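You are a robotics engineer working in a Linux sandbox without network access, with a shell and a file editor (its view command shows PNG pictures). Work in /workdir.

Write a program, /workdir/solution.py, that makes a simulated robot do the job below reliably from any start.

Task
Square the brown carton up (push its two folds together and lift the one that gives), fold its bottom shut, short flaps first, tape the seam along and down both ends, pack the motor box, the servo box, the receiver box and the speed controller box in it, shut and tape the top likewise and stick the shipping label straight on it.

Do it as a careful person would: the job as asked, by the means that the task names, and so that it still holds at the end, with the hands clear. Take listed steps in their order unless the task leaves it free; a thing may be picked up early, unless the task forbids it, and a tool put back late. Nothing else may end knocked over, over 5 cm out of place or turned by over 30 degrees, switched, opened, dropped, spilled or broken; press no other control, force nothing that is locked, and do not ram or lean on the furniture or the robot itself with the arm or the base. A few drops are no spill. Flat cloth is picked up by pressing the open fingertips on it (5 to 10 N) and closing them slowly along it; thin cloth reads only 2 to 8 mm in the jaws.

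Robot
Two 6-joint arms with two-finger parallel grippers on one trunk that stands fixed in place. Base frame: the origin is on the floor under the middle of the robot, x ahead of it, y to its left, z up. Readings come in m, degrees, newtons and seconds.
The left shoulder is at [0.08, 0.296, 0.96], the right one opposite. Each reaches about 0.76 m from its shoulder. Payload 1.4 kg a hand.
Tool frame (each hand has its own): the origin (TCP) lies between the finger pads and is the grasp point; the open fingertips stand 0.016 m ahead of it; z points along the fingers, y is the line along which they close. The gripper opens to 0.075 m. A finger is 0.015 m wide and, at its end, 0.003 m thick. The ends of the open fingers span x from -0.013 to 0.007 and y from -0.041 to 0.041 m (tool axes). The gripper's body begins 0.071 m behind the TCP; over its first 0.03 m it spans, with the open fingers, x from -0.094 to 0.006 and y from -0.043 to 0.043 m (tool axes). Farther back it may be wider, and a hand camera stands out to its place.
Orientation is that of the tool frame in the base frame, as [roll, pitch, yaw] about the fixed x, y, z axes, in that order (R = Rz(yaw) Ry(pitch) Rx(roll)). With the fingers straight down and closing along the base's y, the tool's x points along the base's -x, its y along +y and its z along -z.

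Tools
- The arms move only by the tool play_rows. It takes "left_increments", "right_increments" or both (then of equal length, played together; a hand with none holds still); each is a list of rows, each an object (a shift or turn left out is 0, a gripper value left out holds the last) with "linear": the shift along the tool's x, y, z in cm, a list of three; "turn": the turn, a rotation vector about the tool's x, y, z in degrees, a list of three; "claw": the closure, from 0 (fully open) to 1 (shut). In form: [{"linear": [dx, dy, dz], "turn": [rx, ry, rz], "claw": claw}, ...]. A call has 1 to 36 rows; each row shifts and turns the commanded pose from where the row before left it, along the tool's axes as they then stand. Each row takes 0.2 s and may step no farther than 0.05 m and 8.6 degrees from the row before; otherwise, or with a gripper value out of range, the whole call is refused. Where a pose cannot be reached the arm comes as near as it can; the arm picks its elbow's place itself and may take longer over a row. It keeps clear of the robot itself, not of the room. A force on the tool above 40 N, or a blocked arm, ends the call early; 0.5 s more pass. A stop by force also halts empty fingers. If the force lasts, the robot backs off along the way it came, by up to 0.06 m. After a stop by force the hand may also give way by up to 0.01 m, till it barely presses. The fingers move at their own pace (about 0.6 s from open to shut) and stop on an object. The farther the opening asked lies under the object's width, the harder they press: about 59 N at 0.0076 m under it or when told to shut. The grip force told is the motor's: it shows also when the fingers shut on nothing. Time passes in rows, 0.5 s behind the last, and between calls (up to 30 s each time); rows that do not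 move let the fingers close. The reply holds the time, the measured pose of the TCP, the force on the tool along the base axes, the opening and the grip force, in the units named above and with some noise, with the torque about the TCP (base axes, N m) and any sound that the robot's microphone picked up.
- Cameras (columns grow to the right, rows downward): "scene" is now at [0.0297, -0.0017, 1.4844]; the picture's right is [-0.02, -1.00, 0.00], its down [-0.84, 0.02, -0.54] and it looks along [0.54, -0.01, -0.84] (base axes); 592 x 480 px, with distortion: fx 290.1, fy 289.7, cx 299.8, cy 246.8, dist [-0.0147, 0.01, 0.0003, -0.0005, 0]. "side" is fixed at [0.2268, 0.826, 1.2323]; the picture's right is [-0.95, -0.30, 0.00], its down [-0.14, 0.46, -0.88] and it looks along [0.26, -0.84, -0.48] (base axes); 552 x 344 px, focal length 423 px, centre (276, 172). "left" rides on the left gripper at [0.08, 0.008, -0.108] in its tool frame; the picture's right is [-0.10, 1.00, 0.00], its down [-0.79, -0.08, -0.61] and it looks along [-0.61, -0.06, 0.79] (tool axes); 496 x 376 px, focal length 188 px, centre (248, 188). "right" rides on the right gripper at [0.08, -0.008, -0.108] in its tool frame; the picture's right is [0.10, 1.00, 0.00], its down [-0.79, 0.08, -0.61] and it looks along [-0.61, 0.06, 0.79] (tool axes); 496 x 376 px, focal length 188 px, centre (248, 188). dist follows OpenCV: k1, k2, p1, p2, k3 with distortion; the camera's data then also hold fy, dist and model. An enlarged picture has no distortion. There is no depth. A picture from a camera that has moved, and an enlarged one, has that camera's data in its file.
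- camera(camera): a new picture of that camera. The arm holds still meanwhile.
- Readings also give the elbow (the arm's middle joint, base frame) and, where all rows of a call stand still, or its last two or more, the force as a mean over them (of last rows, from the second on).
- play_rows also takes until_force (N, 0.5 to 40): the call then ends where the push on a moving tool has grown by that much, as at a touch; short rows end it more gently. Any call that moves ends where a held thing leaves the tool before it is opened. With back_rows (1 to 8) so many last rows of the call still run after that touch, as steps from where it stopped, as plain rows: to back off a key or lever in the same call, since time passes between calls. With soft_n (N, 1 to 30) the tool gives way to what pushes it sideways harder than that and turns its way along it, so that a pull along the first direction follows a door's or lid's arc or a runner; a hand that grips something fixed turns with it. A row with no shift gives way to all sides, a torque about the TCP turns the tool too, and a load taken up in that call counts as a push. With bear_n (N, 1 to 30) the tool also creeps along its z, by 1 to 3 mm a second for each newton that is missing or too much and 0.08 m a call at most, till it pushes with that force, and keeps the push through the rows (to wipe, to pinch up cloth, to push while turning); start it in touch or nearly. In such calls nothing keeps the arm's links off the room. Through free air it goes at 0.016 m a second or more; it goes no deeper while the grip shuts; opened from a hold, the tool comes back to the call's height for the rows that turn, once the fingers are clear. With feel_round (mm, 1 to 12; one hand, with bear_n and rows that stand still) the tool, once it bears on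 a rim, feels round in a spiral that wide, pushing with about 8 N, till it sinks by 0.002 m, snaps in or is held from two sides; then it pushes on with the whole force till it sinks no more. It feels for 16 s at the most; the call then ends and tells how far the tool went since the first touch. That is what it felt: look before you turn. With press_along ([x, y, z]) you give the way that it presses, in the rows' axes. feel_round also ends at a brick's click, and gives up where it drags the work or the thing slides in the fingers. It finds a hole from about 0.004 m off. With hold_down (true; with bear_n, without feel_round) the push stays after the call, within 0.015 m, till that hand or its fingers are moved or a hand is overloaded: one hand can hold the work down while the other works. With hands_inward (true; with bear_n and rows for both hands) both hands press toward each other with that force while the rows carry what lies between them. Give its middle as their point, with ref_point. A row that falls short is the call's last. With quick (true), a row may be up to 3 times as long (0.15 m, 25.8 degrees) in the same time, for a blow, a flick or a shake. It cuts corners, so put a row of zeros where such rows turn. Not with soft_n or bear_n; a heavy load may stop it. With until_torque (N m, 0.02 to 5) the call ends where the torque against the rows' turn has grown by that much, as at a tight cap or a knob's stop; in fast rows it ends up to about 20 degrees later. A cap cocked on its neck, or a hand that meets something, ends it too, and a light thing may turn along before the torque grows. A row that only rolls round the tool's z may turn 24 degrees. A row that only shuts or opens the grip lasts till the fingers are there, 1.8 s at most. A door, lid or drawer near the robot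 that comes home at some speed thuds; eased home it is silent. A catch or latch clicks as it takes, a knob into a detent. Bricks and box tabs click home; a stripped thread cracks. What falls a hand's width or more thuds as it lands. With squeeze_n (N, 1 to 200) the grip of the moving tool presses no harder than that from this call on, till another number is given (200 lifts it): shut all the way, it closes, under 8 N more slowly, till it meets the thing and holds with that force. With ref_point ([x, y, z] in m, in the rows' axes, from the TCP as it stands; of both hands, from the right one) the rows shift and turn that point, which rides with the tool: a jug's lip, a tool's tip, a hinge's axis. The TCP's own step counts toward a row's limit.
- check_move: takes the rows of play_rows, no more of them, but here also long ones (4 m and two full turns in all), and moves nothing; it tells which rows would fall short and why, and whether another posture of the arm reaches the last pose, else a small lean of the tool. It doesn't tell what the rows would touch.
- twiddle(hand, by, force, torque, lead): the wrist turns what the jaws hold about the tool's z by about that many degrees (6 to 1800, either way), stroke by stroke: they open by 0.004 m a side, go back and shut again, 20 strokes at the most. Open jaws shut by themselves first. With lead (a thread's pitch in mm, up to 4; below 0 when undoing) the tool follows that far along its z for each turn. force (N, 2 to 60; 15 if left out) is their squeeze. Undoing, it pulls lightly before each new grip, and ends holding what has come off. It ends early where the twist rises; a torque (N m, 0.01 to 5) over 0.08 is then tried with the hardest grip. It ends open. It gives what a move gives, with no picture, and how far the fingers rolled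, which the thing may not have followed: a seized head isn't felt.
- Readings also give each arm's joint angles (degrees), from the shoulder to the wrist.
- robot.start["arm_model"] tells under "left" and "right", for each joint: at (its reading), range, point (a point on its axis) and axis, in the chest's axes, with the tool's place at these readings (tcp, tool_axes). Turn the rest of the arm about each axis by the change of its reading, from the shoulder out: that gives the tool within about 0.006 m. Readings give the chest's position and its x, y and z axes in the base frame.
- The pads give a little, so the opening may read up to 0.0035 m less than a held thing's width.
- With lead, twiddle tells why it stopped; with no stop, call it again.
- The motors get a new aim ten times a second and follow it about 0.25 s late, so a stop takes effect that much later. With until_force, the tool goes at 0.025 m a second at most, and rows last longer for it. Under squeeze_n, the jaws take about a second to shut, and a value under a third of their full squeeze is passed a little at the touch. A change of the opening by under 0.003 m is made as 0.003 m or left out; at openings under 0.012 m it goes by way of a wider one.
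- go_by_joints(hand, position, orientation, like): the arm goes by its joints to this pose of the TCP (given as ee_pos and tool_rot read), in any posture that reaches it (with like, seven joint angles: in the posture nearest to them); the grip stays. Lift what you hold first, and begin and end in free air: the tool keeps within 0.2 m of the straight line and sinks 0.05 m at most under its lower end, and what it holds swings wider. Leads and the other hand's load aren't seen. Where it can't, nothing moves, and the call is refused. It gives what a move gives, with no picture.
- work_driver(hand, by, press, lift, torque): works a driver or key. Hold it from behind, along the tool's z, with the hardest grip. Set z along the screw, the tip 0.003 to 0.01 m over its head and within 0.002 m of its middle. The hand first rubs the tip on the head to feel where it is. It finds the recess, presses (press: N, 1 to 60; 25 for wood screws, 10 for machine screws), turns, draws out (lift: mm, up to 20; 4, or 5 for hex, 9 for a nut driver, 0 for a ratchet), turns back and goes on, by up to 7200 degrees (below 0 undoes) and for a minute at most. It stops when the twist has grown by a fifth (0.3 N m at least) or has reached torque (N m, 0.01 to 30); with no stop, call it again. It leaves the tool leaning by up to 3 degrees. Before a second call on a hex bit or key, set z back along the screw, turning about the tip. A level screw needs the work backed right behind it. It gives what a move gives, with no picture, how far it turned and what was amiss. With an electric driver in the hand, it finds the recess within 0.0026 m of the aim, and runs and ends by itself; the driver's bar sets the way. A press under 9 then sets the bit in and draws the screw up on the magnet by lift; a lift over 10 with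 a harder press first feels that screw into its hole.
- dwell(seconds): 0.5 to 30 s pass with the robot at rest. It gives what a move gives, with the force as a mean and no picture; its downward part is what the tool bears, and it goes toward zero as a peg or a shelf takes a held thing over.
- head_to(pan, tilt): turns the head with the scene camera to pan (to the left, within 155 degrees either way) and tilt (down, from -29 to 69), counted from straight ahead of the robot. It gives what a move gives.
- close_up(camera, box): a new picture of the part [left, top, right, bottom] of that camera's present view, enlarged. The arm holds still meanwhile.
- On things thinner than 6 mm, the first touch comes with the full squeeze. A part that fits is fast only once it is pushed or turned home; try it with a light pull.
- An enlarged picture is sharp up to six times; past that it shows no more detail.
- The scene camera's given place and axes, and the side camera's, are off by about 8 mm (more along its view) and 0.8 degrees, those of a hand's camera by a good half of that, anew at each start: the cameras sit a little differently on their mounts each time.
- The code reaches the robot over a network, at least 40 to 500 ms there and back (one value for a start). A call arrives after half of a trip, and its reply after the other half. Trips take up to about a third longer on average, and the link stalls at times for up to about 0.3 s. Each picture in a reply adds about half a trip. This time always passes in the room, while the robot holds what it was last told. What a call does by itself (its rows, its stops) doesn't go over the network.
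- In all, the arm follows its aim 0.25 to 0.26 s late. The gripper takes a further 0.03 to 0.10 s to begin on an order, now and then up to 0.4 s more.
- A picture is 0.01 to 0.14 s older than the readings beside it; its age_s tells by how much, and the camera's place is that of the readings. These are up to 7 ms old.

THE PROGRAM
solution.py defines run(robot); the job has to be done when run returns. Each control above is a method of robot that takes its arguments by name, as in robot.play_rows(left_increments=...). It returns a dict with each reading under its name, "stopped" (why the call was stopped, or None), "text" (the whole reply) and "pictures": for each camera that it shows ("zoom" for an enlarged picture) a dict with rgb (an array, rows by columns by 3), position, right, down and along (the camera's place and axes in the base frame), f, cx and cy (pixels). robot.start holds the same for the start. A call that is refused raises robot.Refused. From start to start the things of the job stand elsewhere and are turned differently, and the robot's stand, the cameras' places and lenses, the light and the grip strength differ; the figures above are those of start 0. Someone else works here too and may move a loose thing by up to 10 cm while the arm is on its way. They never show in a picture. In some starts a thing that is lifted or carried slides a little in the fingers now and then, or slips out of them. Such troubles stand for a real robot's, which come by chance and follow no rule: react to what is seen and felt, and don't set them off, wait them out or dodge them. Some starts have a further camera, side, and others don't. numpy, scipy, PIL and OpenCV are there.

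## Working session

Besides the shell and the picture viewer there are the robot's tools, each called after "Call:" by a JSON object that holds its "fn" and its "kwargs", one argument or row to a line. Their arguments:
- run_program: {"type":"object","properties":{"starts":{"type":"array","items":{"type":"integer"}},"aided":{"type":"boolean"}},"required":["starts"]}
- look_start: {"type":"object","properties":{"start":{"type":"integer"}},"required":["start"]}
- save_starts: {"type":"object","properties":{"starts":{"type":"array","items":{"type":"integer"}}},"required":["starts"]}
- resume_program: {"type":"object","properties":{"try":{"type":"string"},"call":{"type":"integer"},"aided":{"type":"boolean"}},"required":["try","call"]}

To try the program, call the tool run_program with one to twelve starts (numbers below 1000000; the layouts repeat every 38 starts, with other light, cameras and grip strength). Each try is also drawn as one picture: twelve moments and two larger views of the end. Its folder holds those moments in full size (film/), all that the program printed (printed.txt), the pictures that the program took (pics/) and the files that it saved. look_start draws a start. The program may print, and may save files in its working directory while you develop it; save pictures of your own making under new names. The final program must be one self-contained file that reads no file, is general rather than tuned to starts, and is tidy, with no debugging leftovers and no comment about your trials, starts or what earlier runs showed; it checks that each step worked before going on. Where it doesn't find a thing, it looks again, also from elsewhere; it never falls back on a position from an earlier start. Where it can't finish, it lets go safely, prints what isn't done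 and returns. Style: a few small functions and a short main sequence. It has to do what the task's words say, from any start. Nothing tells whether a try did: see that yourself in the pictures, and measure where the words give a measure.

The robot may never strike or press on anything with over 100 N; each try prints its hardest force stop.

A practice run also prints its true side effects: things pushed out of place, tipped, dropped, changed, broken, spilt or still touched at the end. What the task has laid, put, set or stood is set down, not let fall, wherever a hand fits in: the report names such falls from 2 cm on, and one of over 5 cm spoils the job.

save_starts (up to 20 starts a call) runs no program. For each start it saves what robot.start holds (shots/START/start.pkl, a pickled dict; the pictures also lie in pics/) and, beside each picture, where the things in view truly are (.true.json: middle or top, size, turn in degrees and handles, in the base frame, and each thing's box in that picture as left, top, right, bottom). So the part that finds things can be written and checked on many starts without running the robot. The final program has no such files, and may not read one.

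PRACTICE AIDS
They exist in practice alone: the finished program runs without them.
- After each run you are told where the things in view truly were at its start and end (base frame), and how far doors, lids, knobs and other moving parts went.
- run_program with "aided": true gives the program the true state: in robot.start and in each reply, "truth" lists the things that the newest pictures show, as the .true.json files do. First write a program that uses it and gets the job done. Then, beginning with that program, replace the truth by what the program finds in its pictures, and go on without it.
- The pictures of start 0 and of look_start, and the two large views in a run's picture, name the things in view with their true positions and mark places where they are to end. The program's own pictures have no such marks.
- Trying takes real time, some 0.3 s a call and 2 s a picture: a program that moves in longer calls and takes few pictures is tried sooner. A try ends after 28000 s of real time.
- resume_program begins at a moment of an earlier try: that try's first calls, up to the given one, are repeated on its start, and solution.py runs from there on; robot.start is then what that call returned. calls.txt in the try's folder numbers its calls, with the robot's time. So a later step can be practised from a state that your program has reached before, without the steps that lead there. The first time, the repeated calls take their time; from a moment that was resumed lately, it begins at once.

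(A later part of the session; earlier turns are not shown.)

Call:
{"fn": "run_program", "kwargs": {
  "starts": [0,15,22,32,5,9],
  "aided": true
}}

```text
start 0: the program ran to its end; ended at 547 s after 239 calls; force stops 2, the hardest at 42 N; side effects: none; picture: runs/090_start0/film.png
truly, at the start (base frame, m): brown carton middle [0.41, 0.22, 0.722], turned -4.0 degrees; motor box middle [0.406, 0.032, 0.739], turned -177.0 degrees; brown carton inside top [0.407, 0.175, 0.798], turned -4.0 degrees; servo box middle [0.434, -0.137, 0.735], turned -73.0 degrees; receiver box middle [0.612, -0.155, 0.732], turned -17.0 degrees; speed controller box middle [0.387, -0.302, 0.734], turned 140.0 degrees; shipping label middle [0.557, 0.403, 0.795], turned -95.0 degrees; brown carton left wall middle [0.38, 0.222, 0.728], turned to 2.0 degrees (shut 90.0, open 0.0); brown carton left top flap middle [0.387, 0.307, 0.728], turned to 0.0 degrees (shut 90.0, open 0.0); brown carton left bottom flap middle [0.374, 0.137, 0.728], turned to 0.0 degrees (shut 90.0, open 0.0); hexacopter third motor middle [0.462, -0.669, 1.048], turned to -0.0 degrees (shut 0.0, open 360.0); brown carton front top flap middle [0.417, 0.308, 0.722], turned to 0.0 degrees (shut 90.0, open 0.0); brown carton front bottom flap middle [0.404, 0.131, 0.722], turned to 0.0 degrees (shut 90.0, open 0.0); brown carton back wall middle [0.56, 0.208, 0.731], turned to 178.0 degrees (shut 90.0, open 0.0); brown carton back top flap middle [0.567, 0.297, 0.731], turned to 0.0 degrees (shut 90.0, open 0.0); brown carton back bottom flap middle [0.553, 0.12, 0.731], turned to 0.0 degrees (shut 90.0, open 0.0)
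truly, at the end (base frame, m): brown carton middle [0.363, 0.29, 0.722], turned -76.0 degrees; motor box middle [0.337, -0.364, 0.739], turned 166.0 degrees; brown carton inside top [0.32, 0.28, 0.799], turned -76.0 degrees; servo box middle [0.425, -0.392, 0.735], turned 16.0 degrees; receiver box middle [0.612, -0.155, 0.732], turned -17.0 degrees; speed controller box middle [0.387, -0.302, 0.734], turned 140.0 degrees; shipping label middle [0.557, 0.403, 0.795], turned -95.0 degrees; hexacopter third motor middle [0.462, -0.669, 1.048], turned to -0.0 degrees (shut 0.0, open 360.0); brown carton left bottom flap middle [0.273, 0.299, 0.728], turned to 0.4 degrees (shut 90.0, open 0.0); brown carton front bottom flap middle [0.277, 0.269, 0.722], turned to -0.1 degrees (shut 90.0, open 0.0)
truly, parts that move: brown carton left wall turns from 90 (shut) to 0 (open) degrees: 2 at the start, 2 to 2 on the way, 2 at the end; brown carton left top flap turns from 90 (shut) to 0 (open) degrees: 0 at the start, 0 to 0.5 on the way, 0.5 at the end; brown carton left bottom flap turns from 90 (shut) to 0 (open) degrees: 0 at the start, 0 to 0.4 on the way, 0.4 at the end; hexacopter third motor turns from 0 (shut) to 360 (open) degrees: -0 at the start, -0 to -0 on the way, -0 at the end; brown carton front top flap turns from 90 (shut) to 0 (open) degrees: 0 at the start, -0.1 to 0.1 on the way, -0.1 at the end; brown carton front bottom flap turns from 90 (shut) to 0 (open) degrees: 0 at the start, -0.1 to 0.2 on the way, -0.1 at the end; brown carton back wall turns from 90 (shut) to 0 (open) degrees: 178 at the start, 178 to 178 on the way, 178 at the end; brown carton back top flap turns from 90 (shut) to 0 (open) degrees: 0 at the start, -0.4 to 0.4 on the way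, 0.4 at the end
== 1 calibrate done: call 122, clock 205, cpu 28
   #125 note receiver box [ 0.6062 -0.1562  0.732 ] [-6. -1.  0.] -1
   #129 note receiver box [ 0.6061 -0.156   0.732 ] [-6. -1.  0.] -1
   #143 note motor box [ 0.332 -0.367  0.739] [ -74. -399.    0.] -17
   #147 note receiver box [ 0.6061 -0.156   0.732 ] [-6. -1.  0.] -1
   #151 note receiver box [ 0.6061 -0.156   0.732 ] [-6. -1.  0.] -1
   #165 note servo box [ 0.422 -0.397  0.735] [ -12. -260.    0.] 88
   #169 note receiver box [ 0.6061 -0.156   0.732 ] [-6. -1.  0.] -1
== 2 clear_table done: call 170, clock 281, cpu 9
== 3 lay_straight done: call 185, clock 348, cpu 5
   #186 carton r0 365 76 94 2 |  s0.18 err -1 -3 0 0 ?
   #192 square_up stopped in row 8 (right hand): the force on the tool passed its limit at 42 N (the readings are from after the stop); the commande
once more, since a hand was stopped
   #198 carton r0 378 134 100 2 |  s0.18 err -2 -2 0 0 ?
   #204 square_up stopped in row 7 (right hand): the force on the tool passed its limit at 41 N (the readings are from after the stop); the commande
once more, since a hand was stopped
   #209 carton r0 379 215 103 4 |  s0.15 err -2 -2 0 -1 ? flaps 0 ? ? 0 ? ? ? ?
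once more, since the right hand cannot reach [0.38 0.21 0.88]
   #218 carton r0 371 247 104 2 |  s0.06 err -9 30 0 0 ? flaps 0 ? ? 0 ? ? ? ?
   #219 carton r0 379 215 104 2 |  s0.17 err -2 -2 0 0 ? flaps 0 ? ? 0 ? ? ? ?
once more, since the right hand cannot reach [0.38 0.21 0.87]
   #228 carton r0 372 244 104 2 |  s0.06 err -9 27 0 0 ? flaps 0 ? ? 0 ? ? ? ?
   #229 carton r0 379 215 104 2 |  s0.17 err -2 -2 0 0 ? flaps 0 ? ? 0 ? ? ? ?
once more, since the right hand cannot reach [0.38 0.21 0.87]
   #238 carton r0 372 245 104 2 |  s0.06 err -9 28 0 0 ? flaps 0 ? ? 0 ? ? ? ?
   #239 carton r0 379 215 104 2 |  s0.17 err -2 -2 0 0 ? flaps 0 ? ? 0 ? ? ? ?
FAILED in square_up call 239 File "solution.py", line 1799, in run | File "solution.py", line 1198, in square_up | File "solution.py", line 912, in persist | raise Trouble(what) | <run_path>.Trouble: the carton does not square up

start 15: the program ran to its end; ended at 1539 s after 571 calls; force stops 0; side effects: none; picture: runs/090_start15/film.png
truly, at the start (base frame, m): brown carton middle [0.373, 0.127, 0.722], turned -94.0 degrees; motor box middle [0.569, -0.27, 0.739], turned -101.0 degrees; brown carton inside top [0.328, 0.13, 0.798], turned -94.0 degrees; servo box middle [0.447, -0.374, 0.735], turned 75.0 degrees; receiver box middle [0.429, -0.224, 0.732], turned 34.0 degrees; speed controller box middle [0.54, -0.132, 0.734], turned -75.0 degrees; shipping label middle [0.555, 0.377, 0.795], turned -91.0 degrees; brown carton left wall middle [0.375, 0.157, 0.728], turned to 2.0 degrees (shut 90.0, open 0.0); brown carton left bottom flap middle [0.29, 0.162, 0.728], turned to 0.0 degrees (shut 90.0, open 0.0); brown carton front bottom flap middle [0.284, 0.133, 0.722], turned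 to 0.0 degrees (shut 90.0, open 0.0); brown carton left top flap middle [0.46, 0.152, 0.728], turned to 0.0 degrees (shut 90.0, open 0.0); brown carton front top flap middle [0.462, 0.122, 0.722], turned to 0.0 degrees (shut 90.0, open 0.0); brown carton back wall middle [0.364, -0.022, 0.731], turned to 178.0 degrees (shut 90.0, open 0.0); brown carton back bottom flap middle [0.275, -0.017, 0.731], turned to 0.0 degrees (shut 90.0, open 0.0); brown carton back top flap middle [0.452, -0.028, 0.731], turned to 0.0 degrees (shut 90.0, open 0.0); brown carton right wall middle [0.362, -0.053, 0.724], turned to 2.0 degrees (shut 90.0, open 0.0)
truly, at the end (base frame, m): brown carton middle [0.439, -0.048, 0.772], turned -144.0 degrees; motor box middle [0.402, -0.021, 0.745], turned 36.0 degrees; brown carton inside top [0.394, 0.014, 0.728], turned -144.0 degrees; servo box middle [0.466, 0.027, 0.742], turned -144.0 degrees; receiver box middle [0.339, 0.013, 0.739], turned 37.0 degrees; speed controller box middle [0.291, -0.354, 0.734], turned -73.0 degrees; shipping label middle [0.374, 0.029, 0.825], turned -54.0 degrees; hexacopter third motor middle [0.462, -0.719, 1.048], turned to -0.0 degrees (shut 0.0, open 360.0)
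truly, parts that move: brown carton left wall turns from 90 (shut) to 0 (open) degrees: 2 at the start, 2 to 135 on the way, 90.7 at the end; brown carton left bottom flap turns from 90 (shut) to 0 (open) degrees: 0 at the start, 0 to 144.4 on the way, 89.7 at the end; brown carton front bottom flap turns from 90 (shut) to 0 (open) degrees: 0 at the start, -1.5 to 90.3 on the way, 90 at the end; brown carton left top flap turns from 90 (shut) to 0 (open) degrees: 0 at the start, -102.9 to 140.9 on the way, 90 at the end; brown carton front top flap turns from 90 (shut) to 0 (open) degrees: 0 at the start, -0.4 to 90.3 on the way, 90.2 at the end; brown carton back wall turns from 90 (shut) to 0 (open) degrees: 178 at the start, 45 to 178 on the way, 89.3 at the end; brown carton back bottom flap turns from 90 (shut) to 0 (open) degrees: 0 at the start, -1.4 to 90.3 on the way, 90 at the end; brown carton back top flap turns from 90 (shut) to 0 (open) degrees: 0 at the start, 0 to 90.4 on the way, 90.3 at the end
   #496 roller (-0.085, 0.012, -6, 0, 8) at -80 -1 9 al -6 shift 5 1 gap 22
   #497 tape_seam heard: rip
   #497 roller (-0.063, 0.012, -2, 0, 8) at -61 -2 9 al -2 shift 5 3 gap 22
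   #499 tape_seam heard: rip, rip
   #499 roller (-0.005, 0.012, 8, 0, 8) at -7 0 8 al 9 shift 5 3 gap 22
   #500 tape_seam heard: rip, rip
   #500 roller (0.055, 0.012, 25, 0, 8) at 54 1 8 al 25 shift 5 3 gap 22
   #501 carton r270 431 69 35 92 |  s0.09 err -1 0 0 1 1 flaps 90 ? ? 90 90 90 90 90
   #502 tape_seam heard: rip
   #504 tape_seam heard: rip
   #504 roller (0.085, 0.012, 52, 0, 2) at 91 4 9 al 51 shift 5 -1 gap 22
   #505 tape_seam heard: rip
   #505 roller (0.112, -0.015261432025539291, 55) at 96 -4 6 al 61 shift 5 2 gap 22
   #506 roller (0.11800000000000001, -0.015261432025539291, 55) at 100 -2 7 al 61 shift 5 3 gap 22
   #507 roller (0.12400000000000001, -0.015261432025539291, 55) at 106 -2 7 al 61 shift 5 5 gap 22
   #508 roller (0.13, -0.015261432025539291, 55) at 112 -1 7 al 61 shift 5 6 gap 22
   #509 roller (0.136, -0.015261432025539291, 55) at 139 6 -15 al 55 shift 5 2 gap 22
   #511 tape_seam heard: rip
   #511 roller (0.12, -0.03, 55, -3) at 129 -1 -28 al 57 shift 19 3 gap 22
   #512 tape_seam heard: rip
   #512 roller (0.12, -0.061, 55, -5) at 127 -2 -57 al 57 shift 19 4 gap 22
   #513 roller (0.12, -0.061, 45, -5) at 126 -1 -61 al 47 shift 19 4 gap 22
   #514 tape_seam heard: snap
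   #514 roller (0.12, -0.061, 35, -5) at 127 1 -61 al 37 shift 19 4 gap 22
   #515 roller (0.145, -0.055, 38) at 167 6 -57 al 37 shift 19 0 gap 22
   #517 peek 11 2 yaw -1.0 flaps 90 90 90 ? 90 90 ? 90
   #524 note tape gun [0.34   0.4908 0.749 ] [-268.  306. -166.] 62
   #526 carton r270 440 73 34 90 |  s0.09 err 0 1 0 0 ?
== 15 tape_seam done: call 527, clock 1425, cpu 12
   #528 note tape gun [0.3381 0.4839 0.749 ] [-1. -6.  0.] 1
   #529 note tape gun [0.3381 0.4839 0.749 ] [-1. -6.  0.] 1
   #531 handle 0 5 0 ('err', '0 0 0', 1.2)
   #541 note tape gun [0.5097 0.58   0.749 ] [171.  90.   0.] 89
   #543 note tape gun [0.5028 0.5681 0.749 ] [164.  78.   0.] 87
== 16 return_gun done: call 543, clock 1453, cpu 0
   #544 carton r270 441 73 35 92 |  s0.09 err -1 0 0 1 ?
   #545 carton r270 440 74 35 92 |  s0.09 err -1 0 0 1 ?
   #558 stays? r270 440 73 35 92 |  s0.03 err -2 -1 0 1 1 flaps 90 90 90 ? 90 90 ? 90
   #569 carton r270 455 58 36 92 |  s0.03 err 59 43 0 0 ?
   #570 carton r270 394 14 37 92 |  s0.08 err -1 -1 0 1 ?
== 17 label_carton done: call 571, clock 1528, cpu 14

start 22: the program ran to its end; ended at 1525 s after 543 calls; force stops 0; side effects: none; picture: runs/090_start22/film.png
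truly, at the start (base frame, m): motor box middle [0.41, -0.378, 0.739], turned 68.0 degrees; brown carton inside top [0.457, 0.159, 0.798], turned -98.0 degrees; servo box middle [0.549, -0.306, 0.735], turned 40.0 degrees; receiver box middle [0.392, -0.283, 0.732], turned -147.0 degrees; speed controller box middle [0.395, -0.175, 0.734], turned -170.0 degrees; shipping label middle [0.639, 0.317, 0.795], turned -92.0 degrees; brown carton right bottom flap middle [0.392, -0.014, 0.724], turned to -0.0 degrees (shut 90.0, open 0.0); brown carton back bottom flap middle [0.392, 0.017, 0.731], turned to 0.0 degrees (shut 90.0, open 0.0); brown carton right wall middle [0.476, -0.025, 0.724], turned to 2.0 degrees (shut 90.0, open 0.0); brown carton back wall middle [0.48, 0.005, 0.731], turned to 178.0 degrees (shut 90.0, open 0.0); brown carton right top flap middle [0.561, -0.037, 0.724], turned to -0.0 degrees (shut 90.0, open 0.0); brown carton back top flap middle [0.568, -0.007, 0.731], turned to 0.0 degrees (shut 90.0, open 0.0); brown carton front bottom flap middle [0.413, 0.165, 0.722], turned to 0.0 degrees (shut 90.0, open 0.0); brown carton left bottom flap middle [0.421, 0.195, 0.728], turned to 0.0 degrees (shut 90.0, open 0.0); red tape gun middle [0.571, 0.482, 0.749], turned 8.0 degrees; brown carton left wall middle [0.505, 0.183, 0.728], turned to 2.0 degrees (shut 90.0, open 0.0)
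truly, at the end (base frame, m): brown carton middle [0.443, -0.045, 0.772], turned -146.0 degrees; motor box middle [0.406, -0.019, 0.745], turned 35.0 degrees; brown carton inside top [0.4, 0.018, 0.728], turned -146.0 degrees; servo box middle [0.47, 0.021, 0.742], turned 34.0 degrees; receiver box middle [0.385, 0.039, 0.739], turned -151.0 degrees; speed controller box middle [0.331, -0.416, 0.734], turned 127.0 degrees; shipping label middle [0.385, 0.034, 0.825], turned -56.0 degrees
truly, parts that move: brown carton right bottom flap turns from 90 (shut) to 0 (open) degrees: -0 at the start, -0 to 146.3 on the way, 89.7 at the end; brown carton back bottom flap turns from 90 (shut) to 0 (open) degrees: 0 at the start, -1.4 to 90.3 on the way, 90 at the end; brown carton right wall turns from 90 (shut) to 0 (open) degrees: 2 at the start, 2 to 135 on the way, 90.2 at the end; brown carton back wall turns from 90 (shut) to 0 (open) degrees: 178 at the start, 45 to 178 on the way, 89.8 at the end; brown carton right top flap turns from 90 (shut) to 0 (open) degrees: -0 at the start, -110.7 to 139.6 on the way, 89.9 at the end; brown carton back top flap turns from 90 (shut) to 0 (open) degrees: 0 at the start, 0 to 90.3 on the way, 90.2 at the end; brown carton front bottom flap turns from 90 (shut) to 0 (open) degrees: 0 at the start, -1.5 to 90.3 on the way, 90 at the end; brown carton left bottom flap turns from 90 (shut) to 0 (open) degrees: 0 at the start, 0 to 146.2 on the way, 89.7 at the end
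am heard: rip
   #467 roller (-0.092, 0.024, -6) at -81 0 25 al -6 shift 6 0 gap 22
   #468 roller (-0.088, 0.012, -6, 0, 2) at -81 0 12 al -6 shift 6 0 gap 22
   #469 tape_seam heard: rip
   #469 roller (-0.085, 0.012, -6, 0, 8) at -81 -2 10 al -6 shift 6 1 gap 22
   #470 tape_seam heard: rip
   #470 roller (-0.063, 0.012, -2, 0, 8) at -60 0 9 al -2 shift 6 0 gap 22
   #472 tape_seam heard: rip, rip
   #472 roller (-0.005, 0.012, 8, 0, 8) at -3 -3 9 al 9 shift 6 3 gap 22
   #473 tape_seam heard: rip, rip
   #473 roller (0.055, 0.012, 25, 0, 8) at 61 1 8 al 26 shift 6 2 gap 22
   #474 carton r270 433 71 34 92 |  s0.08 err -3 -1 0 1 2 flaps 90 ? ? 90 90 90 90 90
   #477 roller (0.085, 0.012, 52, 0, 2) at 96 4 9 al 51 shift 6 -1 gap 22
   #478 tape_seam heard: rip
   #478 roller (0.112, -0.015479312309026418, 55) at 101 -2 6 al 60 shift 6 1 gap 22
   #479 roller (0.11800000000000001, -0.015479312309026418, 55) at 104 -2 7 al 61 shift 6 2 gap 22
   #480 roller (0.12400000000000001, -0.015479312309026418, 55) at 111 -2 6 al 61 shift 6 4 gap 22
   #481 roller (0.13, -0.015479312309026418, 55) at 131 2 -8 al 57 shift 6 2 gap 22
   #483 roller (0.12, -0.03, 55, -3) at 132 1 -31 al 55 shift 11 2 gap 22
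   #484 tape_seam heard: snap, rip, snap, rip
   #484 roller (0.12, -0.061, 55, -5) at 130 0 -60 al 55 shift 11 2 gap 22
   #485 roller (0.145, -0.055, 38) at 162 4 -57 al 37 shift 11 -1 gap 22
   #487 peek 16 3 yaw -1.0 flaps 90 90 90 ? 90 90 90 ?
   #490 tape_seam heard: snap
   #494 note tape gun [0.3826 0.4927 0.749 ] [-224.  311. -165.] 61
   #496 carton r270 445 77 33 90 |  s0.08 err -1 1 0 0 ?
== 15 tape_seam done: call 497, clock 1402, cpu 11
   #498 note tape gun [0.3791 0.4882 0.749 ] [-4. -4.  0.] 1
   #499 note tape gun [0.379  0.4882 0.749 ] [-4. -4.  0.] 1
   #501 handle -1 0 0 ('err', '-3 3 0', 2.1)
   #511 note tape gun [0.5632 0.4852 0.749 ] [180.  -7.   0.] -87
   #513 note tape gun [0.5573 0.4767 0.749 ] [174. -15.   0.] -88
== 16 return_gun done: call 513, clock 1431, cpu 0
   #514 carton r270 445 77 33 90 |  s0.09 err -1 1 0 0 ?
   #515 carton r270 445 77 34 92 |  s0.09 err -2 0 0 1 ?
   #517 note label [0.632 0.316 0.795] [-7. -1.  0.] 0
   #521 note label [0.6353 0.3237 0.795 ] [-4.  7.  0.] 0
   #528 stays? r270 446 76 34 92 |  s0.03 err -1 -1 0 1 2 flaps ? 90 90 ? 90 90 90 90
   #541 carton r270 466 64 34 90 |  s0.03 err 66 45 0 0 ?
   #542 carton r270 400 19 34 90 |  s0.07 err 0 0 0 0 ?
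== 17 label_carton done: call 543, clock 1513, cpu 14

start 32: the program ran to its end; ended at 1135 s after 426 calls; force stops 3, the hardest at 62 N; side effects: none; picture: runs/090_start32/film.png
truly, at the start (base frame, m): motor box middle [0.408, -0.312, 0.739], turned 15.0 degrees; brown carton inside top [0.48, 0.135, 0.798], turned -90.0 degrees; servo box middle [0.665, -0.29, 0.735], turned -96.0 degrees; receiver box middle [0.534, -0.333, 0.732], turned -133.0 degrees; speed controller box middle [0.722, 0.002, 0.734], turned 6.0 degrees; shipping label middle [0.66, 0.33, 0.795], turned -90.0 degrees; red tape gun middle [0.559, 0.484, 0.749], turned 10.0 degrees; brown carton left bottom flap middle [0.44, 0.165, 0.728], turned to 0.0 degrees (shut 90.0, open 0.0)
truly, at the end (base frame, m): brown carton middle [0.482, 0.012, 0.772], turned -85.0 degrees; motor box middle [0.44, -0.007, 0.745], turned 95.0 degrees; brown carton inside top [0.406, 0.005, 0.728], turned -85.0 degrees; servo box middle [0.433, 0.068, 0.742], turned -86.0 degrees; receiver box middle [0.377, -0.024, 0.739], turned -86.0 degrees; speed controller box middle [0.722, 0.002, 0.734], turned 6.0 degrees; shipping label middle [0.66, 0.33, 0.795], turned -90.0 degrees; red tape gun middle [0.428, 0.483, 0.749], turned 92.0 degrees
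truly, parts that move: brown carton left bottom flap turns from 90 (shut) to 0 (open) degrees: 0 at the start, 0 to 144.9 on the way, 89.8 at the end; brown carton front bottom flap turns from 90 (shut) to 0 (open) degrees: 0 at the start, -1.5 to 90.3 on the way, 90.1 at the end; brown carton left wall turns from 90 (shut) to 0 (open) degrees: 2 at the start, 2 to 135 on the way, 90.8 at the end; brown carton back bottom flap turns from 90 (shut) to 0 (open) degrees: 0 at the start, -1.5 to 90.3 on the way, 90 at the end; brown carton left top flap turns from 90 (shut) to 0 (open) degrees: 0 at the start, -109.8 to 1 on the way, -16.4 at the end; brown carton back wall turns from 90 (shut) to 0 (open) degrees: 178 at the start, 45 to 178 on the way, 89.2 at the end; brown carton front top flap turns from 90 (shut) to 0 (open) degrees: 0 at the start, -1.1 to 3.5 on the way, 3 at the end; brown carton right bottom flap turns from 90 (shut) to 0 (open) degrees: -0 at the start, -0 to 145.8 on the way, 89.8 at the end
|  s0.15 err 2 4 0 0 ?
   #278 carton r180 461 28 96 90 |  s0.15 err 2 4 0 0 ?
   #286 carton r270 402 0 94 90 |  s0.09 err -1 4 0 0 ?
   #287 carton r270 402 0 94 90 |  s0.10 err -1 4 0 0 ?
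== 10 turn_upright done: call 287, clock 767, cpu 15
   #288 carton r270 402 0 93 90 | 0 0 s0.10 err -1 4 0 -1 ?
   #297 carton r270 406 3 94 90 | -60 -60 s0.12 err 3 4 0 0 ?
== 11 spread_short_flaps done: call 297, clock 818, cpu 9
   #306 carton r270 406 3 94 90 | -60 -63 s0.12 err 3 4 0 0 ?
   #307 note servo box [ 0.6563 -0.2833  0.735 ] [-9.  7.  0.] -2
   #321 note servo box [ 0.394 -0.384  0.735] [-271.  -94.    0.] -68
   #323 note servo box [ 0.4026 -0.3773  0.735 ] [-2.  6.  0.] 1
   #345 carton r270 404 6 94 90 | -60 -57 s0.11 err -2 5 0 -1 ?
   #359 pack stopped in row 4 (right hand): the force on the tool changed by as much as was asked; the commanded pose now lies on the row's lin
   #361 pack stopped in row 4 (right hand): the force on the tool changed by as much as was asked; the commanded pose now lies on the row's lin
   #363 pack stopped in row 4 (right hand): the force on the tool changed by as much as was asked; the commanded pose now lies on the row's lin
   #373 carton r270 408 5 94 90 | -57 -63 s0.11 err 4 5 0 -1 ?
   #374 note motor box [ 0.4064 -0.3064  0.739 ] [-2.  6.  0.] 0
   #375 note motor box [ 0.4064 -0.3064  0.739 ] [-2.  6.  0.] 0
== 12 pack done: call 392, clock 1001, cpu 16
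   #394 carton r270 405 4 96 92 | -57 -63 s0.10 err 0 3 0 1 ?
   #399 fold_short_flaps stopped in row 6 (left hand): the force on the tool passed its limit at 62 N (the readings are from after the stop); the commanded
once more, since a hand was stopped
   #404 carton r270 405 6 95 90 | -15 -18 s0.08 err -1 3 0 -1 ?
   #409 fold_short_flaps stopped in row 4 (left hand): the force on the tool passed its limit at 44 N (the readings are from after the stop); the commanded
once more, since a hand was stopped
   #415 carton r270 405 8 95 90 | -15 -15 s0.09 err -1 4 0 -1 ?
   #420 fold_short_flaps stopped in row 4 (left hand): the force on the tool passed its limit at 56 N (the readings are from after the stop); the commanded
once more, since a hand was stopped
   #426 carton r270 405 10 94 90 | -15 -15 s0.09 err -1 3 0 -1 ?
FAILED in fold_short_flaps call 426 File "solution.py", line 1799, in run | File "solution.py", line 1301, in fold_short_flaps | File "solution.py", line 912, in persist | raise Trouble(what) | <run_path>.Trouble: the short flaps do not stay down

start 5: the program ran to its end; ended at 326 s after 192 calls; force stops 0; side effects: none; picture: runs/090_start5/film.png
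truly, at the start (base frame, m): brown carton middle [0.375, 0.185, 0.722], turned -90.0 degrees; motor box middle [0.511, -0.213, 0.739], turned -2.0 degrees; brown carton inside top [0.33, 0.185, 0.798], turned -90.0 degrees; servo box middle [0.253, -0.158, 0.735], turned 134.0 degrees; receiver box middle [0.382, -0.158, 0.732], turned 101.0 degrees; speed controller box middle [0.446, -0.342, 0.734], turned 11.0 degrees; shipping label middle [0.51, 0.38, 0.795], turned -90.0 degrees; brown carton back bottom flap middle [0.286, 0.035, 0.731], turned to 0.0 degrees (shut 90.0, open 0.0); brown carton back wall middle [0.375, 0.035, 0.731], turned to 178.0 degrees (shut 90.0, open 0.0); brown carton left bottom flap middle [0.29, 0.215, 0.728], turned to 0.0 degrees (shut 90.0, open 0.0); brown carton front bottom flap middle [0.286, 0.185, 0.722], turned to 0.0 degrees (shut 90.0, open 0.0); brown carton back top flap middle [0.464, 0.035, 0.731], turned to 0.0 degrees (shut 90.0, open 0.0); brown carton left wall middle [0.375, 0.215, 0.728], turned to 2.0 degrees (shut 90.0, open 0.0); brown carton left top flap middle [0.46, 0.215, 0.728], turned to 0.0 degrees (shut 90.0, open 0.0); brown carton front top flap middle [0.464, 0.185, 0.722], turned to 0.0 degrees (shut 90.0, open 0.0); label feeder middle [0.536, 0.38, 0.757], turned -90.0 degrees
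truly, at the end (base frame, m): brown carton middle [0.375, 0.185, 0.722], turned -90.0 degrees; motor box middle [0.344, -0.355, 0.739], turned -12.0 degrees; brown carton inside top [0.33, 0.185, 0.798], turned -90.0 degrees; servo box middle [0.253, -0.158, 0.735], turned 134.0 degrees; receiver box middle [0.384, -0.212, 0.732], turned 97.0 degrees; speed controller box middle [0.446, -0.342, 0.734], turned 11.0 degrees; shipping label middle [0.51, 0.38, 0.795], turned -90.0 degrees; hexacopter third motor middle [0.412, -0.719, 1.048], turned to -0.0 degrees (shut 0.0, open 360.0); red tape gun middle [0.409, 0.534, 0.749], turned 10.0 degrees
truly, parts that move: brown carton back bottom flap turns from 90 (shut) to 0 (open) degrees: 0 at the start, 0 to 0 on the way, 0 at the end; brown carton back wall turns from 90 (shut) to 0 (open) degrees: 178 at the start, 178 to 178 on the way, 178 at the end; brown carton left bottom flap turns from 90 (shut) to 0 (open) degrees: 0 at the start, 0 to 0 on the way, 0 at the end; brown carton front bottom flap turns from 90 (shut) to 0 (open) degrees: 0 at the start, 0 to 0 on the way, 0 at the end; brown carton back top flap turns from 90 (shut) to 0 (open) degrees: 0 at the start, 0 to 0 on the way, 0 at the end; brown carton left wall turns from 90 (shut) to 0 (open) degrees: 2 at the start, 2 to 2 on the way, 2 at the end; brown carton left top flap turns from 90 (shut) to 0 (open) degrees: 0 at the start, 0 to 0 on the way, 0 at the end; brown carton front top flap turns from 90 (shut) to 0 (open) degrees: 0 at the start, 0 to 0 on the way, 0 at the end
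== 1 calibrate done: call 126, clock 214, cpu 31
   #131 note servo box [0.4564 0.5732 0.735 ] [203. 731.   0.] 26
   #138 note servo box [0.4553 0.5726 0.735 ] [202. 731.   0.] 26
   #153 note motor box [ 0.344 -0.359  0.739] [-167. -146.    0.] -10
   #162 note servo box [0.4742 0.5672 0.735 ] [221. 725.   0.] -17
   #169 note servo box [0.4617 0.57   0.735 ] [209. 728.   0.] -6
once more, since the receiver box has been moved
FAILED in clear_table call 192 File "solution.py", line 1076, in <lambda> | File "solution.py", line 1066, in astray | File "solution.py", line 744, in find | raise Trouble("the %s is not to be seen" % name) | <run_path>.Trouble: the servo box is not to be seen

start 9: the program ran to its end; ended at 612 s after 283 calls; force stops 0; side effects: none; picture: runs/090_start9/film.png
truly, at the start (base frame, m): motor box middle [0.361, -0.326, 0.739], turned -53.0 degrees; brown carton inside top [0.358, 0.104, 0.798], turned -69.0 degrees; servo box middle [0.357, -0.216, 0.735], turned 59.0 degrees; receiver box middle [0.514, -0.197, 0.732], turned 80.0 degrees; speed controller box middle [0.62, 0.133, 0.734], turned -2.0 degrees; shipping label middle [0.581, 0.342, 0.795], turned -70.0 degrees; brown carton left bottom flap middle [0.31, 0.118, 0.728], turned to 0.0 degrees (shut 90.0, open 0.0); brown carton front bottom flap middle [0.317, 0.088, 0.722], turned to 0.0 degrees (shut 90.0, open 0.0); brown carton left wall middle [0.389, 0.148, 0.728], turned to 2.0 degrees (shut 90.0, open 0.0); brown carton back bottom flap middle [0.37, -0.052, 0.731], turned to 0.0 degrees (shut 90.0, open 0.0); brown carton right bottom flap middle [0.385, -0.079, 0.724], turned to -0.0 degrees (shut 90.0, open 0.0); brown carton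 left top flap middle [0.469, 0.178, 0.728], turned to 0.0 degrees (shut 90.0, open 0.0); brown carton front top flap middle [0.483, 0.151, 0.722], turned to 0.0 degrees (shut 90.0, open 0.0); brown carton back wall middle [0.453, -0.02, 0.731], turned to 178.0 degrees (shut 90.0, open 0.0); brown carton right wall middle [0.464, -0.049, 0.724], turned to 2.0 degrees (shut 90.0, open 0.0); brown carton back top flap middle [0.536, 0.011, 0.731], turned to 0.0 degrees (shut 90.0, open 0.0)
truly, at the end (base frame, m): brown carton middle [0.396, 0.223, 0.722], turned -109.0 degrees; motor box middle [0.359, -0.342, 0.739], turned -8.0 degrees; brown carton inside top [0.354, 0.237, 0.798], turned -109.0 degrees; servo box middle [0.396, -0.413, 0.735], turned 11.0 degrees; receiver box middle [0.291, -0.401, 0.732], turned -53.0 degrees; speed controller box middle [0.472, -0.345, 0.734], turned -12.0 degrees; shipping label middle [0.581, 0.342, 0.795], turned -70.0 degrees; brown carton left bottom flap middle [0.351, 0.353, 0.799], turned to -0.9 degrees (shut 90.0, open 0.0); brown carton back bottom flap middle [0.312, 0.253, 0.876], turned to -0.7 degrees (shut 90.0, open 0.0); hexacopter third motor middle [0.462, -0.719, 1.048], turned to -0.0 degrees (shut 0.0, open 360.0)
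truly, parts that move: brown carton left bottom flap turns from 90 (shut) to 0 (open) degrees: 0 at the start, -1.9 to 0 on the way, -0.9 at the end; brown carton front bottom flap turns from 90 (shut) to 0 (open) degrees: 0 at the start, 0 to 1.2 on the way, 0.9 at the end; brown carton left wall turns from 90 (shut) to 0 (open) degrees: 2 at the start, 2 to 135 on the way, 78.9 at the end; brown carton back bottom flap turns from 90 (shut) to 0 (open) degrees: 0 at the start, -3 to 0 on the way, -0.7 at the end; brown carton right bottom flap turns from 90 (shut) to 0 (open) degrees: -0 at the start, -0 to -0 on the way, 0 at the end; brown carton left top flap turns from 90 (shut) to 0 (open) degrees: 0 at the start, 0 to 0 on the way, -0 at the end; brown carton front top flap turns from 90 (shut) to 0 (open) degrees: 0 at the start, 0 to 1.2 on the way, 1.2 at the end; brown carton back wall turns from 90 (shut) to 0 (open) degrees: 178 at the start, 45 to 178 on the way, 89.6 at the end
== 1 calibrate done: call 125, clock 208, cpu 30
   #129 note speed controller box [0.6157 0.1303 0.734 ] [-4. -3.  0.] 0
   #133 note speed controller box [0.6142 0.1305 0.734 ] [-6. -3.  0.] 0
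   #146 note motor box [ 0.366 -0.34   0.739] [ 41. -51.   0.] 45
   #151 note speed controller box [0.6149 0.1305 0.734 ] [-5. -3.  0.] 0
   #155 note speed controller box [0.6149 0.1305 0.734 ] [-5. -3.  0.] 0
   #168 note servo box [ 0.396 -0.415  0.735] [  39. -199.    0.] -48
   #177 note speed controller box [0.6142 0.1305 0.734 ] [-6. -3.  0.] 0
   #191 note receiver box [ 0.291 -0.4    0.732] [-223. -203.    0.] 47
   #196 note speed controller box [0.6146 0.1304 0.734 ] [-5. -3.  0.] 0
   #200 note speed controller box [0.6149 0.1305 0.734 ] [-5. -3.  0.] 0
   #213 note speed controller box [ 0.456 -0.34   0.734] [-164. -473.    0.] -4
== 2 clear_table done: call 218, clock 347, cpu 18
== 3 lay_straight done: call 226, clock 377, cpu 3
   #227 carton r0 405 18 89 2 |  s0.18 err -1 -2 0 -1 ?
   #241 carton r0 406 65 89 2 |  s0.07 err 0 39 0 0 ?
   #242 carton r0 404 24 90 2 |  s0.17 err -2 -2 0 1 ?
   #256 carton r0 402 92 91 92 |  s0.13 err -1 1 0 0 ?
== 4 square_up done: call 256, clock 513, cpu 19
   #257 carton r0 402 91 91 92 |  s0.13 err -1 1 0 0 ?
   #265 carton r0 375 32 83 94 |  s0.13
   #274 carton r0 359 4 72 94 |  s0.11 err 0 -3 0 -1 ?
   #282 carton r0 429 -20 87 100 |  s0.06 err 32 -256 0 16 ? flaps ? -1 ? -1 ? ? ? ?
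   #283 carton r0 430 4 87 80 |  s0.05 err 35 -206 0 16 ? flaps ? -1 ? -1 ? ? ? ?
FAILED in stand_up call 283 File "solution.py", line 1254, in stand_up | File "solution.py", line 1250, in roll_to | File "solution.py", line 912, in persist | raise Trouble(what) | <run_path>.Trouble: the carton does not tip over
```

```bash
cd /workdir; for s in 15 22; do echo "=== $s"; grep -v "roller\|heard: rip$\|heard: rip, rip" runs/090_start$s/printed.txt | cut -c1-150; done
```

```text
=== 15
== 1 calibrate done: call 123, clock 233, cpu 29
   #144 note receiver box [ 0.366 -0.34   0.732] [ -63. -116.    0.] 79
== 2 clear_table done: call 171, clock 312, cpu 9
== 3 lay_straight done: call 172, clock 312, cpu 0
   #173 carton r0 368 51 86 2 |  s0.16 err -1 -1 0 0 ?
   #187 carton r0 366 101 87 88 |  s0.14 err -1 -3 0 0 ? flaps ? ? ? 0 ? ? ? ?
== 4 square_up done: call 187, clock 378, cpu 4
   #188 carton r0 366 102 87 88 |  s0.15 err -1 -3 0 0 ? flaps ? ? ? 0 ? ? ? ?
   #196 carton r90 413 30 94 86 |  s0.12 err 1 -1 1 1 ?
   #197 carton r90 413 30 94 86 |  s0.12 err 1 0 1 1 ?
== 5 stand_up done: call 197, clock 413, cpu 9
   #198 carton r90 413 30 94 86 | 0 0 s0.11 err 1 0 1 1 ?
   #209 carton r90 413 30 97 88 | 87 78 s0.16 err 1 0 1 0 ?
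== 6 fold_short_flaps done: call 209, clock 482, cpu 11
   #214 handle 2 9 0 ('err', '-6 5 0', -0.5)
   #224 note tape gun [0.34   0.4908 0.749 ] [-176.  -85.    0.] -89
   #226 note tape gun [0.338  0.4931 0.749 ] [-1. -6.  0.] 0
== 7 ready_gun done: call 226, clock 514, cpu 0
   #227 carton r90 413 30 97 88 |  s0.16 err 0 0 1 0 ?
   #235 carton r90 427 76 38 92 |  s0.09 err 0 -1 1 0 ?
   #236 carton r90 427 77 38 92 | 0 -3 s0.10 err 0 0 1 0 ?
   #250 carton r90 421 84 38 92 | 57 54 s0.15 err -1 -1 1 0 ?
== 8 fold_long_flaps done: call 250, clock 605, cpu 13
   #251 carton r90 421 84 38 92 |  s0.15 err -1 -1 1 0 ?
   #253 carton r90 421 84 38 92 |  s0.15 err -1 -1 1 0 ?
   #254 carton r90 421 84 38 92 | 57 54 s0.15 err -1 -1 1 0 ?
   #255 note tape gun [0.3382 0.4933 0.749 ] [-1. -6.  0.] 0
   #257 handle 0 8 0 ('err', '2 0 0', -0.8)
   #267 carton r90 426 74 38 92 |  s0.08 err -2 -3 1 1 1 flaps 90 89 90 90 ? ? ? 0
   #268 peek 3 -1 yaw -1.0 flaps 90 89 90 90 ? ? ? 0
   #279 carton r90 426 77 37 92 |  s0.06 err -1 -1 1 0 1 flaps 90 90 90 90 ? 3 ? ?
   #291 tape_seam heard: snap
   #294 peek 11 0 yaw -0.0 flaps 90 90 90 90 ? ? 0 ?
   #301 note tape gun [0.34   0.4908 0.749 ] [-254.  289. -243.] 59
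   #303 carton r90 433 83 37 90 |  s0.10 err 1 0 1 0 ?
== 9 tape_seam done: call 304, clock 737, cpu 12
   #305 carton r90 433 83 37 90 |  s0.11 err 0 0 1 0 ?
   #314 carton r180 430 28 94 90 |  s0.15 err 1 0 0 0 ?
   #315 carton r180 430 28 95 90 |  s0.17 err 1 0 0 1 ?
   #323 carton r270 371 -1 95 92 |  s0.09 err -1 -1 0 1 ?
   #324 carton r270 371 -1 95 92 |  s0.09 err -1 -1 0 1 ?
   #332 carton r270 380 1 91 92 |  s0.09 err -1 -1 0 1 ?
== 10 turn_upright done: call 332, clock 845, cpu 18
   #333 carton r270 380 1 91 92 | 0 0 s0.09 err -1 -1 0 1 ?
   #342 carton r270 382 0 92 92 | -60 -57 s0.13 err 0 -1 0 1 ?
== 11 spread_short_flaps done: call 342, clock 894, cpu 8
   #352 carton r270 382 1 90 90 | -57 -57 s0.13 err -1 0 0 -1 ?
   #376 carton r270 381 1 92 92 | -57 -57 s0.12 err 0 -2 0 1 ?
   #401 carton r270 379 2 91 90 | -57 -57 s0.12 err 0 0 0 -1 ?
== 12 pack done: call 420, clock 1062, cpu 15
   #423 carton r270 379 2 93 92 | -57 -57 s0.11 err 0 -1 0 1 ?
   #434 carton r270 377 3 94 92 | 84 72 s0.13 err -2 0 0 1 ?
   #448 carton r270 377 2 93 90 | 78 84 s0.13 err -2 0 0 0 ?
== 13 fold_short_flaps done: call 448, clock 1201, cpu 15
   #449 carton r270 377 2 93 90 |  s0.13 err -2 0 0 0 ?
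   #457 carton r270 429 76 37 92 |  s0.11 err -1 -2 0 0 ?
   #458 carton r270 429 76 37 92 | 0 3 s0.13 err -1 -1 0 0 ?
   #472 carton r270 429 76 37 92 | 54 54 s0.15 err -1 -1 0 0 ?
== 14 fold_long_flaps done: call 472, clock 1291, cpu 12
   #473 carton r270 429 76 37 92 |  s0.15 err -1 -1 0 0 ?
   #475 carton r270 429 76 37 92 |  s0.14 err -2 -2 0 0 ?
   #476 carton r270 429 76 37 92 | 54 54 s0.14 err -2 -2 0 0 ?
   #477 note tape gun [0.3375 0.4836 0.749 ] [-2. -5.  0.] 0
   #479 handle 1 8 0 ('err', '2 0 0', -1.0)
   #489 carton r270 431 69 35 92 |  s0.11 err -1 0 0 1 1 flaps ? 90 ? 90 89 90 90 90
   #490 peek 1 0 yaw -1.0 flaps ? 90 ? 90 89 90 90 90
   #501 carton r270 431 69 35 92 |  s0.09 err -1 0 0 1 1 flaps 90 ? ? 90 90 90 90 90
   #514 tape_seam heard: snap
   #517 peek 11 2 yaw -1.0 flaps 90 90 90 ? 90 90 ? 90
   #524 note tape gun [0.34   0.4908 0.749 ] [-268.  306. -166.] 62
   #526 carton r270 440 73 34 90 |  s0.09 err 0 1 0 0 ?
== 15 tape_seam done: call 527, clock 1425, cpu 12
   #528 note tape gun [0.3381 0.4839 0.749 ] [-1. -6.  0.] 1
   #529 note tape gun [0.3381 0.4839 0.749 ] [-1. -6.  0.] 1
   #531 handle 0 5 0 ('err', '0 0 0', 1.2)
   #541 note tape gun [0.5097 0.58   0.749 ] [171.  90.   0.] 89
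   #543 note tape gun [0.5028 0.5681 0.749 ] [164.  78.   0.] 87
== 16 return_gun done: call 543, clock 1453, cpu 0
   #544 carton r270 441 73 35 92 |  s0.09 err -1 0 0 1 ?
   #545 carton r270 440 74 35 92 |  s0.09 err -1 0 0 1 ?
   #558 stays? r270 440 73 35 92 |  s0.03 err -2 -1 0 1 1 flaps 90 90 90 ? 90 90 ? 90
   #569 carton r270 455 58 36 92 |  s0.03 err 59 43 0 0 ?
   #570 carton r270 394 14 37 92 |  s0.08 err -1 -1 0 1 ?
== 17 label_carton done: call 571, clock 1528, cpu 14
=== 22
== 1 calibrate done: call 126, clock 243, cpu 29
   #128 note servo box [ 0.5456 -0.3021  0.735 ] [-3.  4.  0.] 1
   #150 note servo box [ 0.5456 -0.3022  0.735 ] [-3.  4.  0.] 1
== 2 clear_table done: call 152, clock 292, cpu 5
== 3 lay_straight done: call 161, clock 332, cpu 3
   #162 carton r0 423 83 90 2 |  s0.15 err -2 0 0 1 ?
   #176 carton r0 419 135 90 86 |  s0.12
== 4 square_up done: call 176, clock 400, cpu 4
   #177 carton r0 419 132 89 88 |  s0.12
   #185 carton r90 408 29 96 84 |  s0.12 err 1 0 1 0 ?
   #186 carton r90 408 29 96 84 |  s0.12 err 1 0 1 0 ?
== 5 stand_up done: call 186, clock 438, cpu 9
   #187 carton r90 408 29 96 84 | 0 0 s0.11 err 1 0 1 0 ?
   #199 carton r90 408 30 101 88 | 90 90 s0.14 err 1 -1 1 0 ?
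== 6 fold_short_flaps done: call 199, clock 509, cpu 11
   #204 handle 4 6 0 ('err', '-8 5 0', -0.7)
   #214 note tape gun [0.3826 0.4927 0.749 ] [-188.   11.    0.] 87
   #216 note tape gun [0.3803 0.4948 0.749 ] [-4. -4.  0.] 0
== 7 ready_gun done: call 216, clock 542, cpu 0
   #217 carton r90 407 31 101 88 |  s0.14 err 1 0 1 0 ?
   #225 carton r90 428 77 37 92 |  s0.11 err 0 0 1 1 ?
   #226 carton r90 428 77 37 92 | 0 -3 s0.11 err 0 0 1 1 ?
   #240 carton r90 423 83 37 92 | 57 51 s0.15 err -1 -1 1 0 ?
== 8 fold_long_flaps done: call 240, clock 638, cpu 13
   #241 carton r90 423 83 37 92 |  s0.15 err -1 -1 1 0 ?
   #243 carton r90 423 83 37 92 |  s0.15 err 0 -1 1 0 ?
   #244 carton r90 423 83 37 92 | 57 51 s0.16 err 0 -1 1 0 ?
   #245 note tape gun [0.3801 0.4949 0.749 ] [-4. -4.  0.] 0
   #247 handle 4 6 0 ('err', '1 0 0', -1.3)
   #257 carton r90 426 74 37 92 |  s0.08 err -3 -2 1 1 1 flaps 90 89 90 90 ? ? ? 0
   #258 peek 3 0 yaw -1.0 flaps 90 89 90 90 ? ? ? 0
   #269 carton r90 425 76 36 92 |  s0.07 err -1 -1 1 0 1 flaps 90 90 90 90 ? 2 ? ?
   #281 tape_seam heard: snap
   #284 peek 13 2 yaw 0.0 flaps 90 90 90 90 ? ? 0 ?
   #291 note tape gun [0.3826 0.4927 0.749 ] [-210.  298. -243.] 59
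   #293 carton r90 437 83 36 90 |  s0.12 err 1 1 1 0 ?
== 9 tape_seam done: call 294, clock 776, cpu 12
   #295 carton r90 436 83 36 90 |  s0.14 err 1 1 1 0 ?
   #304 carton r180 436 28 95 90 |  s0.13 err 2 0 0 0 ?
   #305 carton r180 434 28 95 90 |  s0.13 err 0 0 0 0 ?
   #313 carton r270 375 -2 95 92 |  s0.09 err -1 0 0 2 ?
   #314 carton r270 376 -2 95 92 |  s0.09 err -1 0 0 2 ?
   #322 carton r270 381 1 92 92 |  s0.08 err -1 1 0 1 ?
== 10 turn_upright done: call 322, clock 892, cpu 17
   #323 carton r270 381 1 92 92 | 0 0 s0.08 err 0 1 0 1 ?
   #332 carton r270 382 -3 93 92 | -60 -57 s0.12 err -1 0 0 1 ?
== 11 spread_short_flaps done: call 332, clock 942, cpu 9
   #341 carton r270 383 -3 93 92 | -63 -57 s0.13 err -1 0 0 1 ?
   #342 note servo box [ 0.5456 -0.3021  0.735 ] [-3.  4.  0.] 1
   #365 carton r270 381 -2 94 92 | -60 -57 s0.11 err -1 -1 0 1 ?
   #389 carton r270 381 4 94 92 | -63 -57 s0.11 err 0 1 0 1 ?
== 12 pack done: call 408, clock 1105, cpu 15
   #410 carton r270 382 3 94 92 | -60 -57 s0.11 err -1 0 0 1 ?
   #421 carton r270 379 2 94 90 | 78 84 s0.12 err -1 1 0 0 ?
== 13 fold_short_flaps done: call 421, clock 1176, cpu 10
   #422 carton r270 379 2 94 90 |  s0.11 err -1 0 0 0 ?
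   #430 carton r270 428 81 36 92 |  s0.12 err -2 0 0 0 ?
   #431 carton r270 428 81 36 92 | 0 3 s0.15 err -2 0 0 0 ?
   #445 carton r270 430 79 36 92 | 48 57 s0.14 err -3 -1 0 0 ?
== 14 fold_long_flaps done: call 445, clock 1269, cpu 12
   #446 carton r270 430 79 36 92 |  s0.15 err -3 -1 0 0 ?
   #448 carton r270 430 79 36 92 |  s0.14 err -3 -1 0 0 ?
   #449 carton r270 430 79 36 92 | 48 57 s0.14 err -3 -1 0 0 ?
   #450 note tape gun [0.3815 0.4874 0.749 ] [-4. -4.  0.] 1
   #452 handle 3 7 0 ('err', '3 -1 0', -0.7)
   #462 carton r270 433 71 34 92 |  s0.11 err -3 0 0 1 2 flaps ? 90 ? 90 89 90 90 90
   #463 peek 2 2 yaw -1.0 flaps ? 90 ? 90 89 90 90 90
   #474 carton r270 433 71 34 92 |  s0.08 err -3 -1 0 1 2 flaps 90 ? ? 90 90 90 90 90
   #484 tape_seam heard: snap, rip, snap, rip
   #487 peek 16 3 yaw -1.0 flaps 90 90 90 ? 90 90 90 ?
   #490 tape_seam heard: snap
   #494 note tape gun [0.3826 0.4927 0.749 ] [-224.  311. -165.] 61
   #496 carton r270 445 77 33 90 |  s0.08 err -1 1 0 0 ?
== 15 tape_seam done: call 497, clock 1402, cpu 11
   #498 note tape gun [0.3791 0.4882 0.749 ] [-4. -4.  0.] 1
   #499 note tape gun [0.379  0.4882 0.749 ] [-4. -4.  0.] 1
   #501 handle -1 0 0 ('err', '-3 3 0', 2.1)
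   #511 note tape gun [0.5632 0.4852 0.749 ] [180.  -7.   0.] -87
   #513 note tape gun [0.5573 0.4767 0.749 ] [174. -15.   0.] -88
== 16 return_gun done: call 513, clock 1431, cpu 0
   #514 carton r270 445 77 33 90 |  s0.09 err -1 1 0 0 ?
   #515 carton r270 445 77 34 92 |  s0.09 err -2 0 0 1 ?
   #517 note label [0.632 0.316 0.795] [-7. -1.  0.] 0
   #521 note label [0.6353 0.3237 0.795 ] [-4.  7.  0.] 0
   #528 stays? r270 446 76 34 92 |  s0.03 err -1 -1 0 1 2 flaps ? 90 90 ? 90 90 90 90
   #541 carton r270 466 64 34 90 |  s0.03 err 66 45 0 0 ?
   #542 carton r270 400 19 34 90 |  s0.07 err 0 0 0 0 ?
== 17 label_carton done: call 543, clock 1513, cpu 14
```

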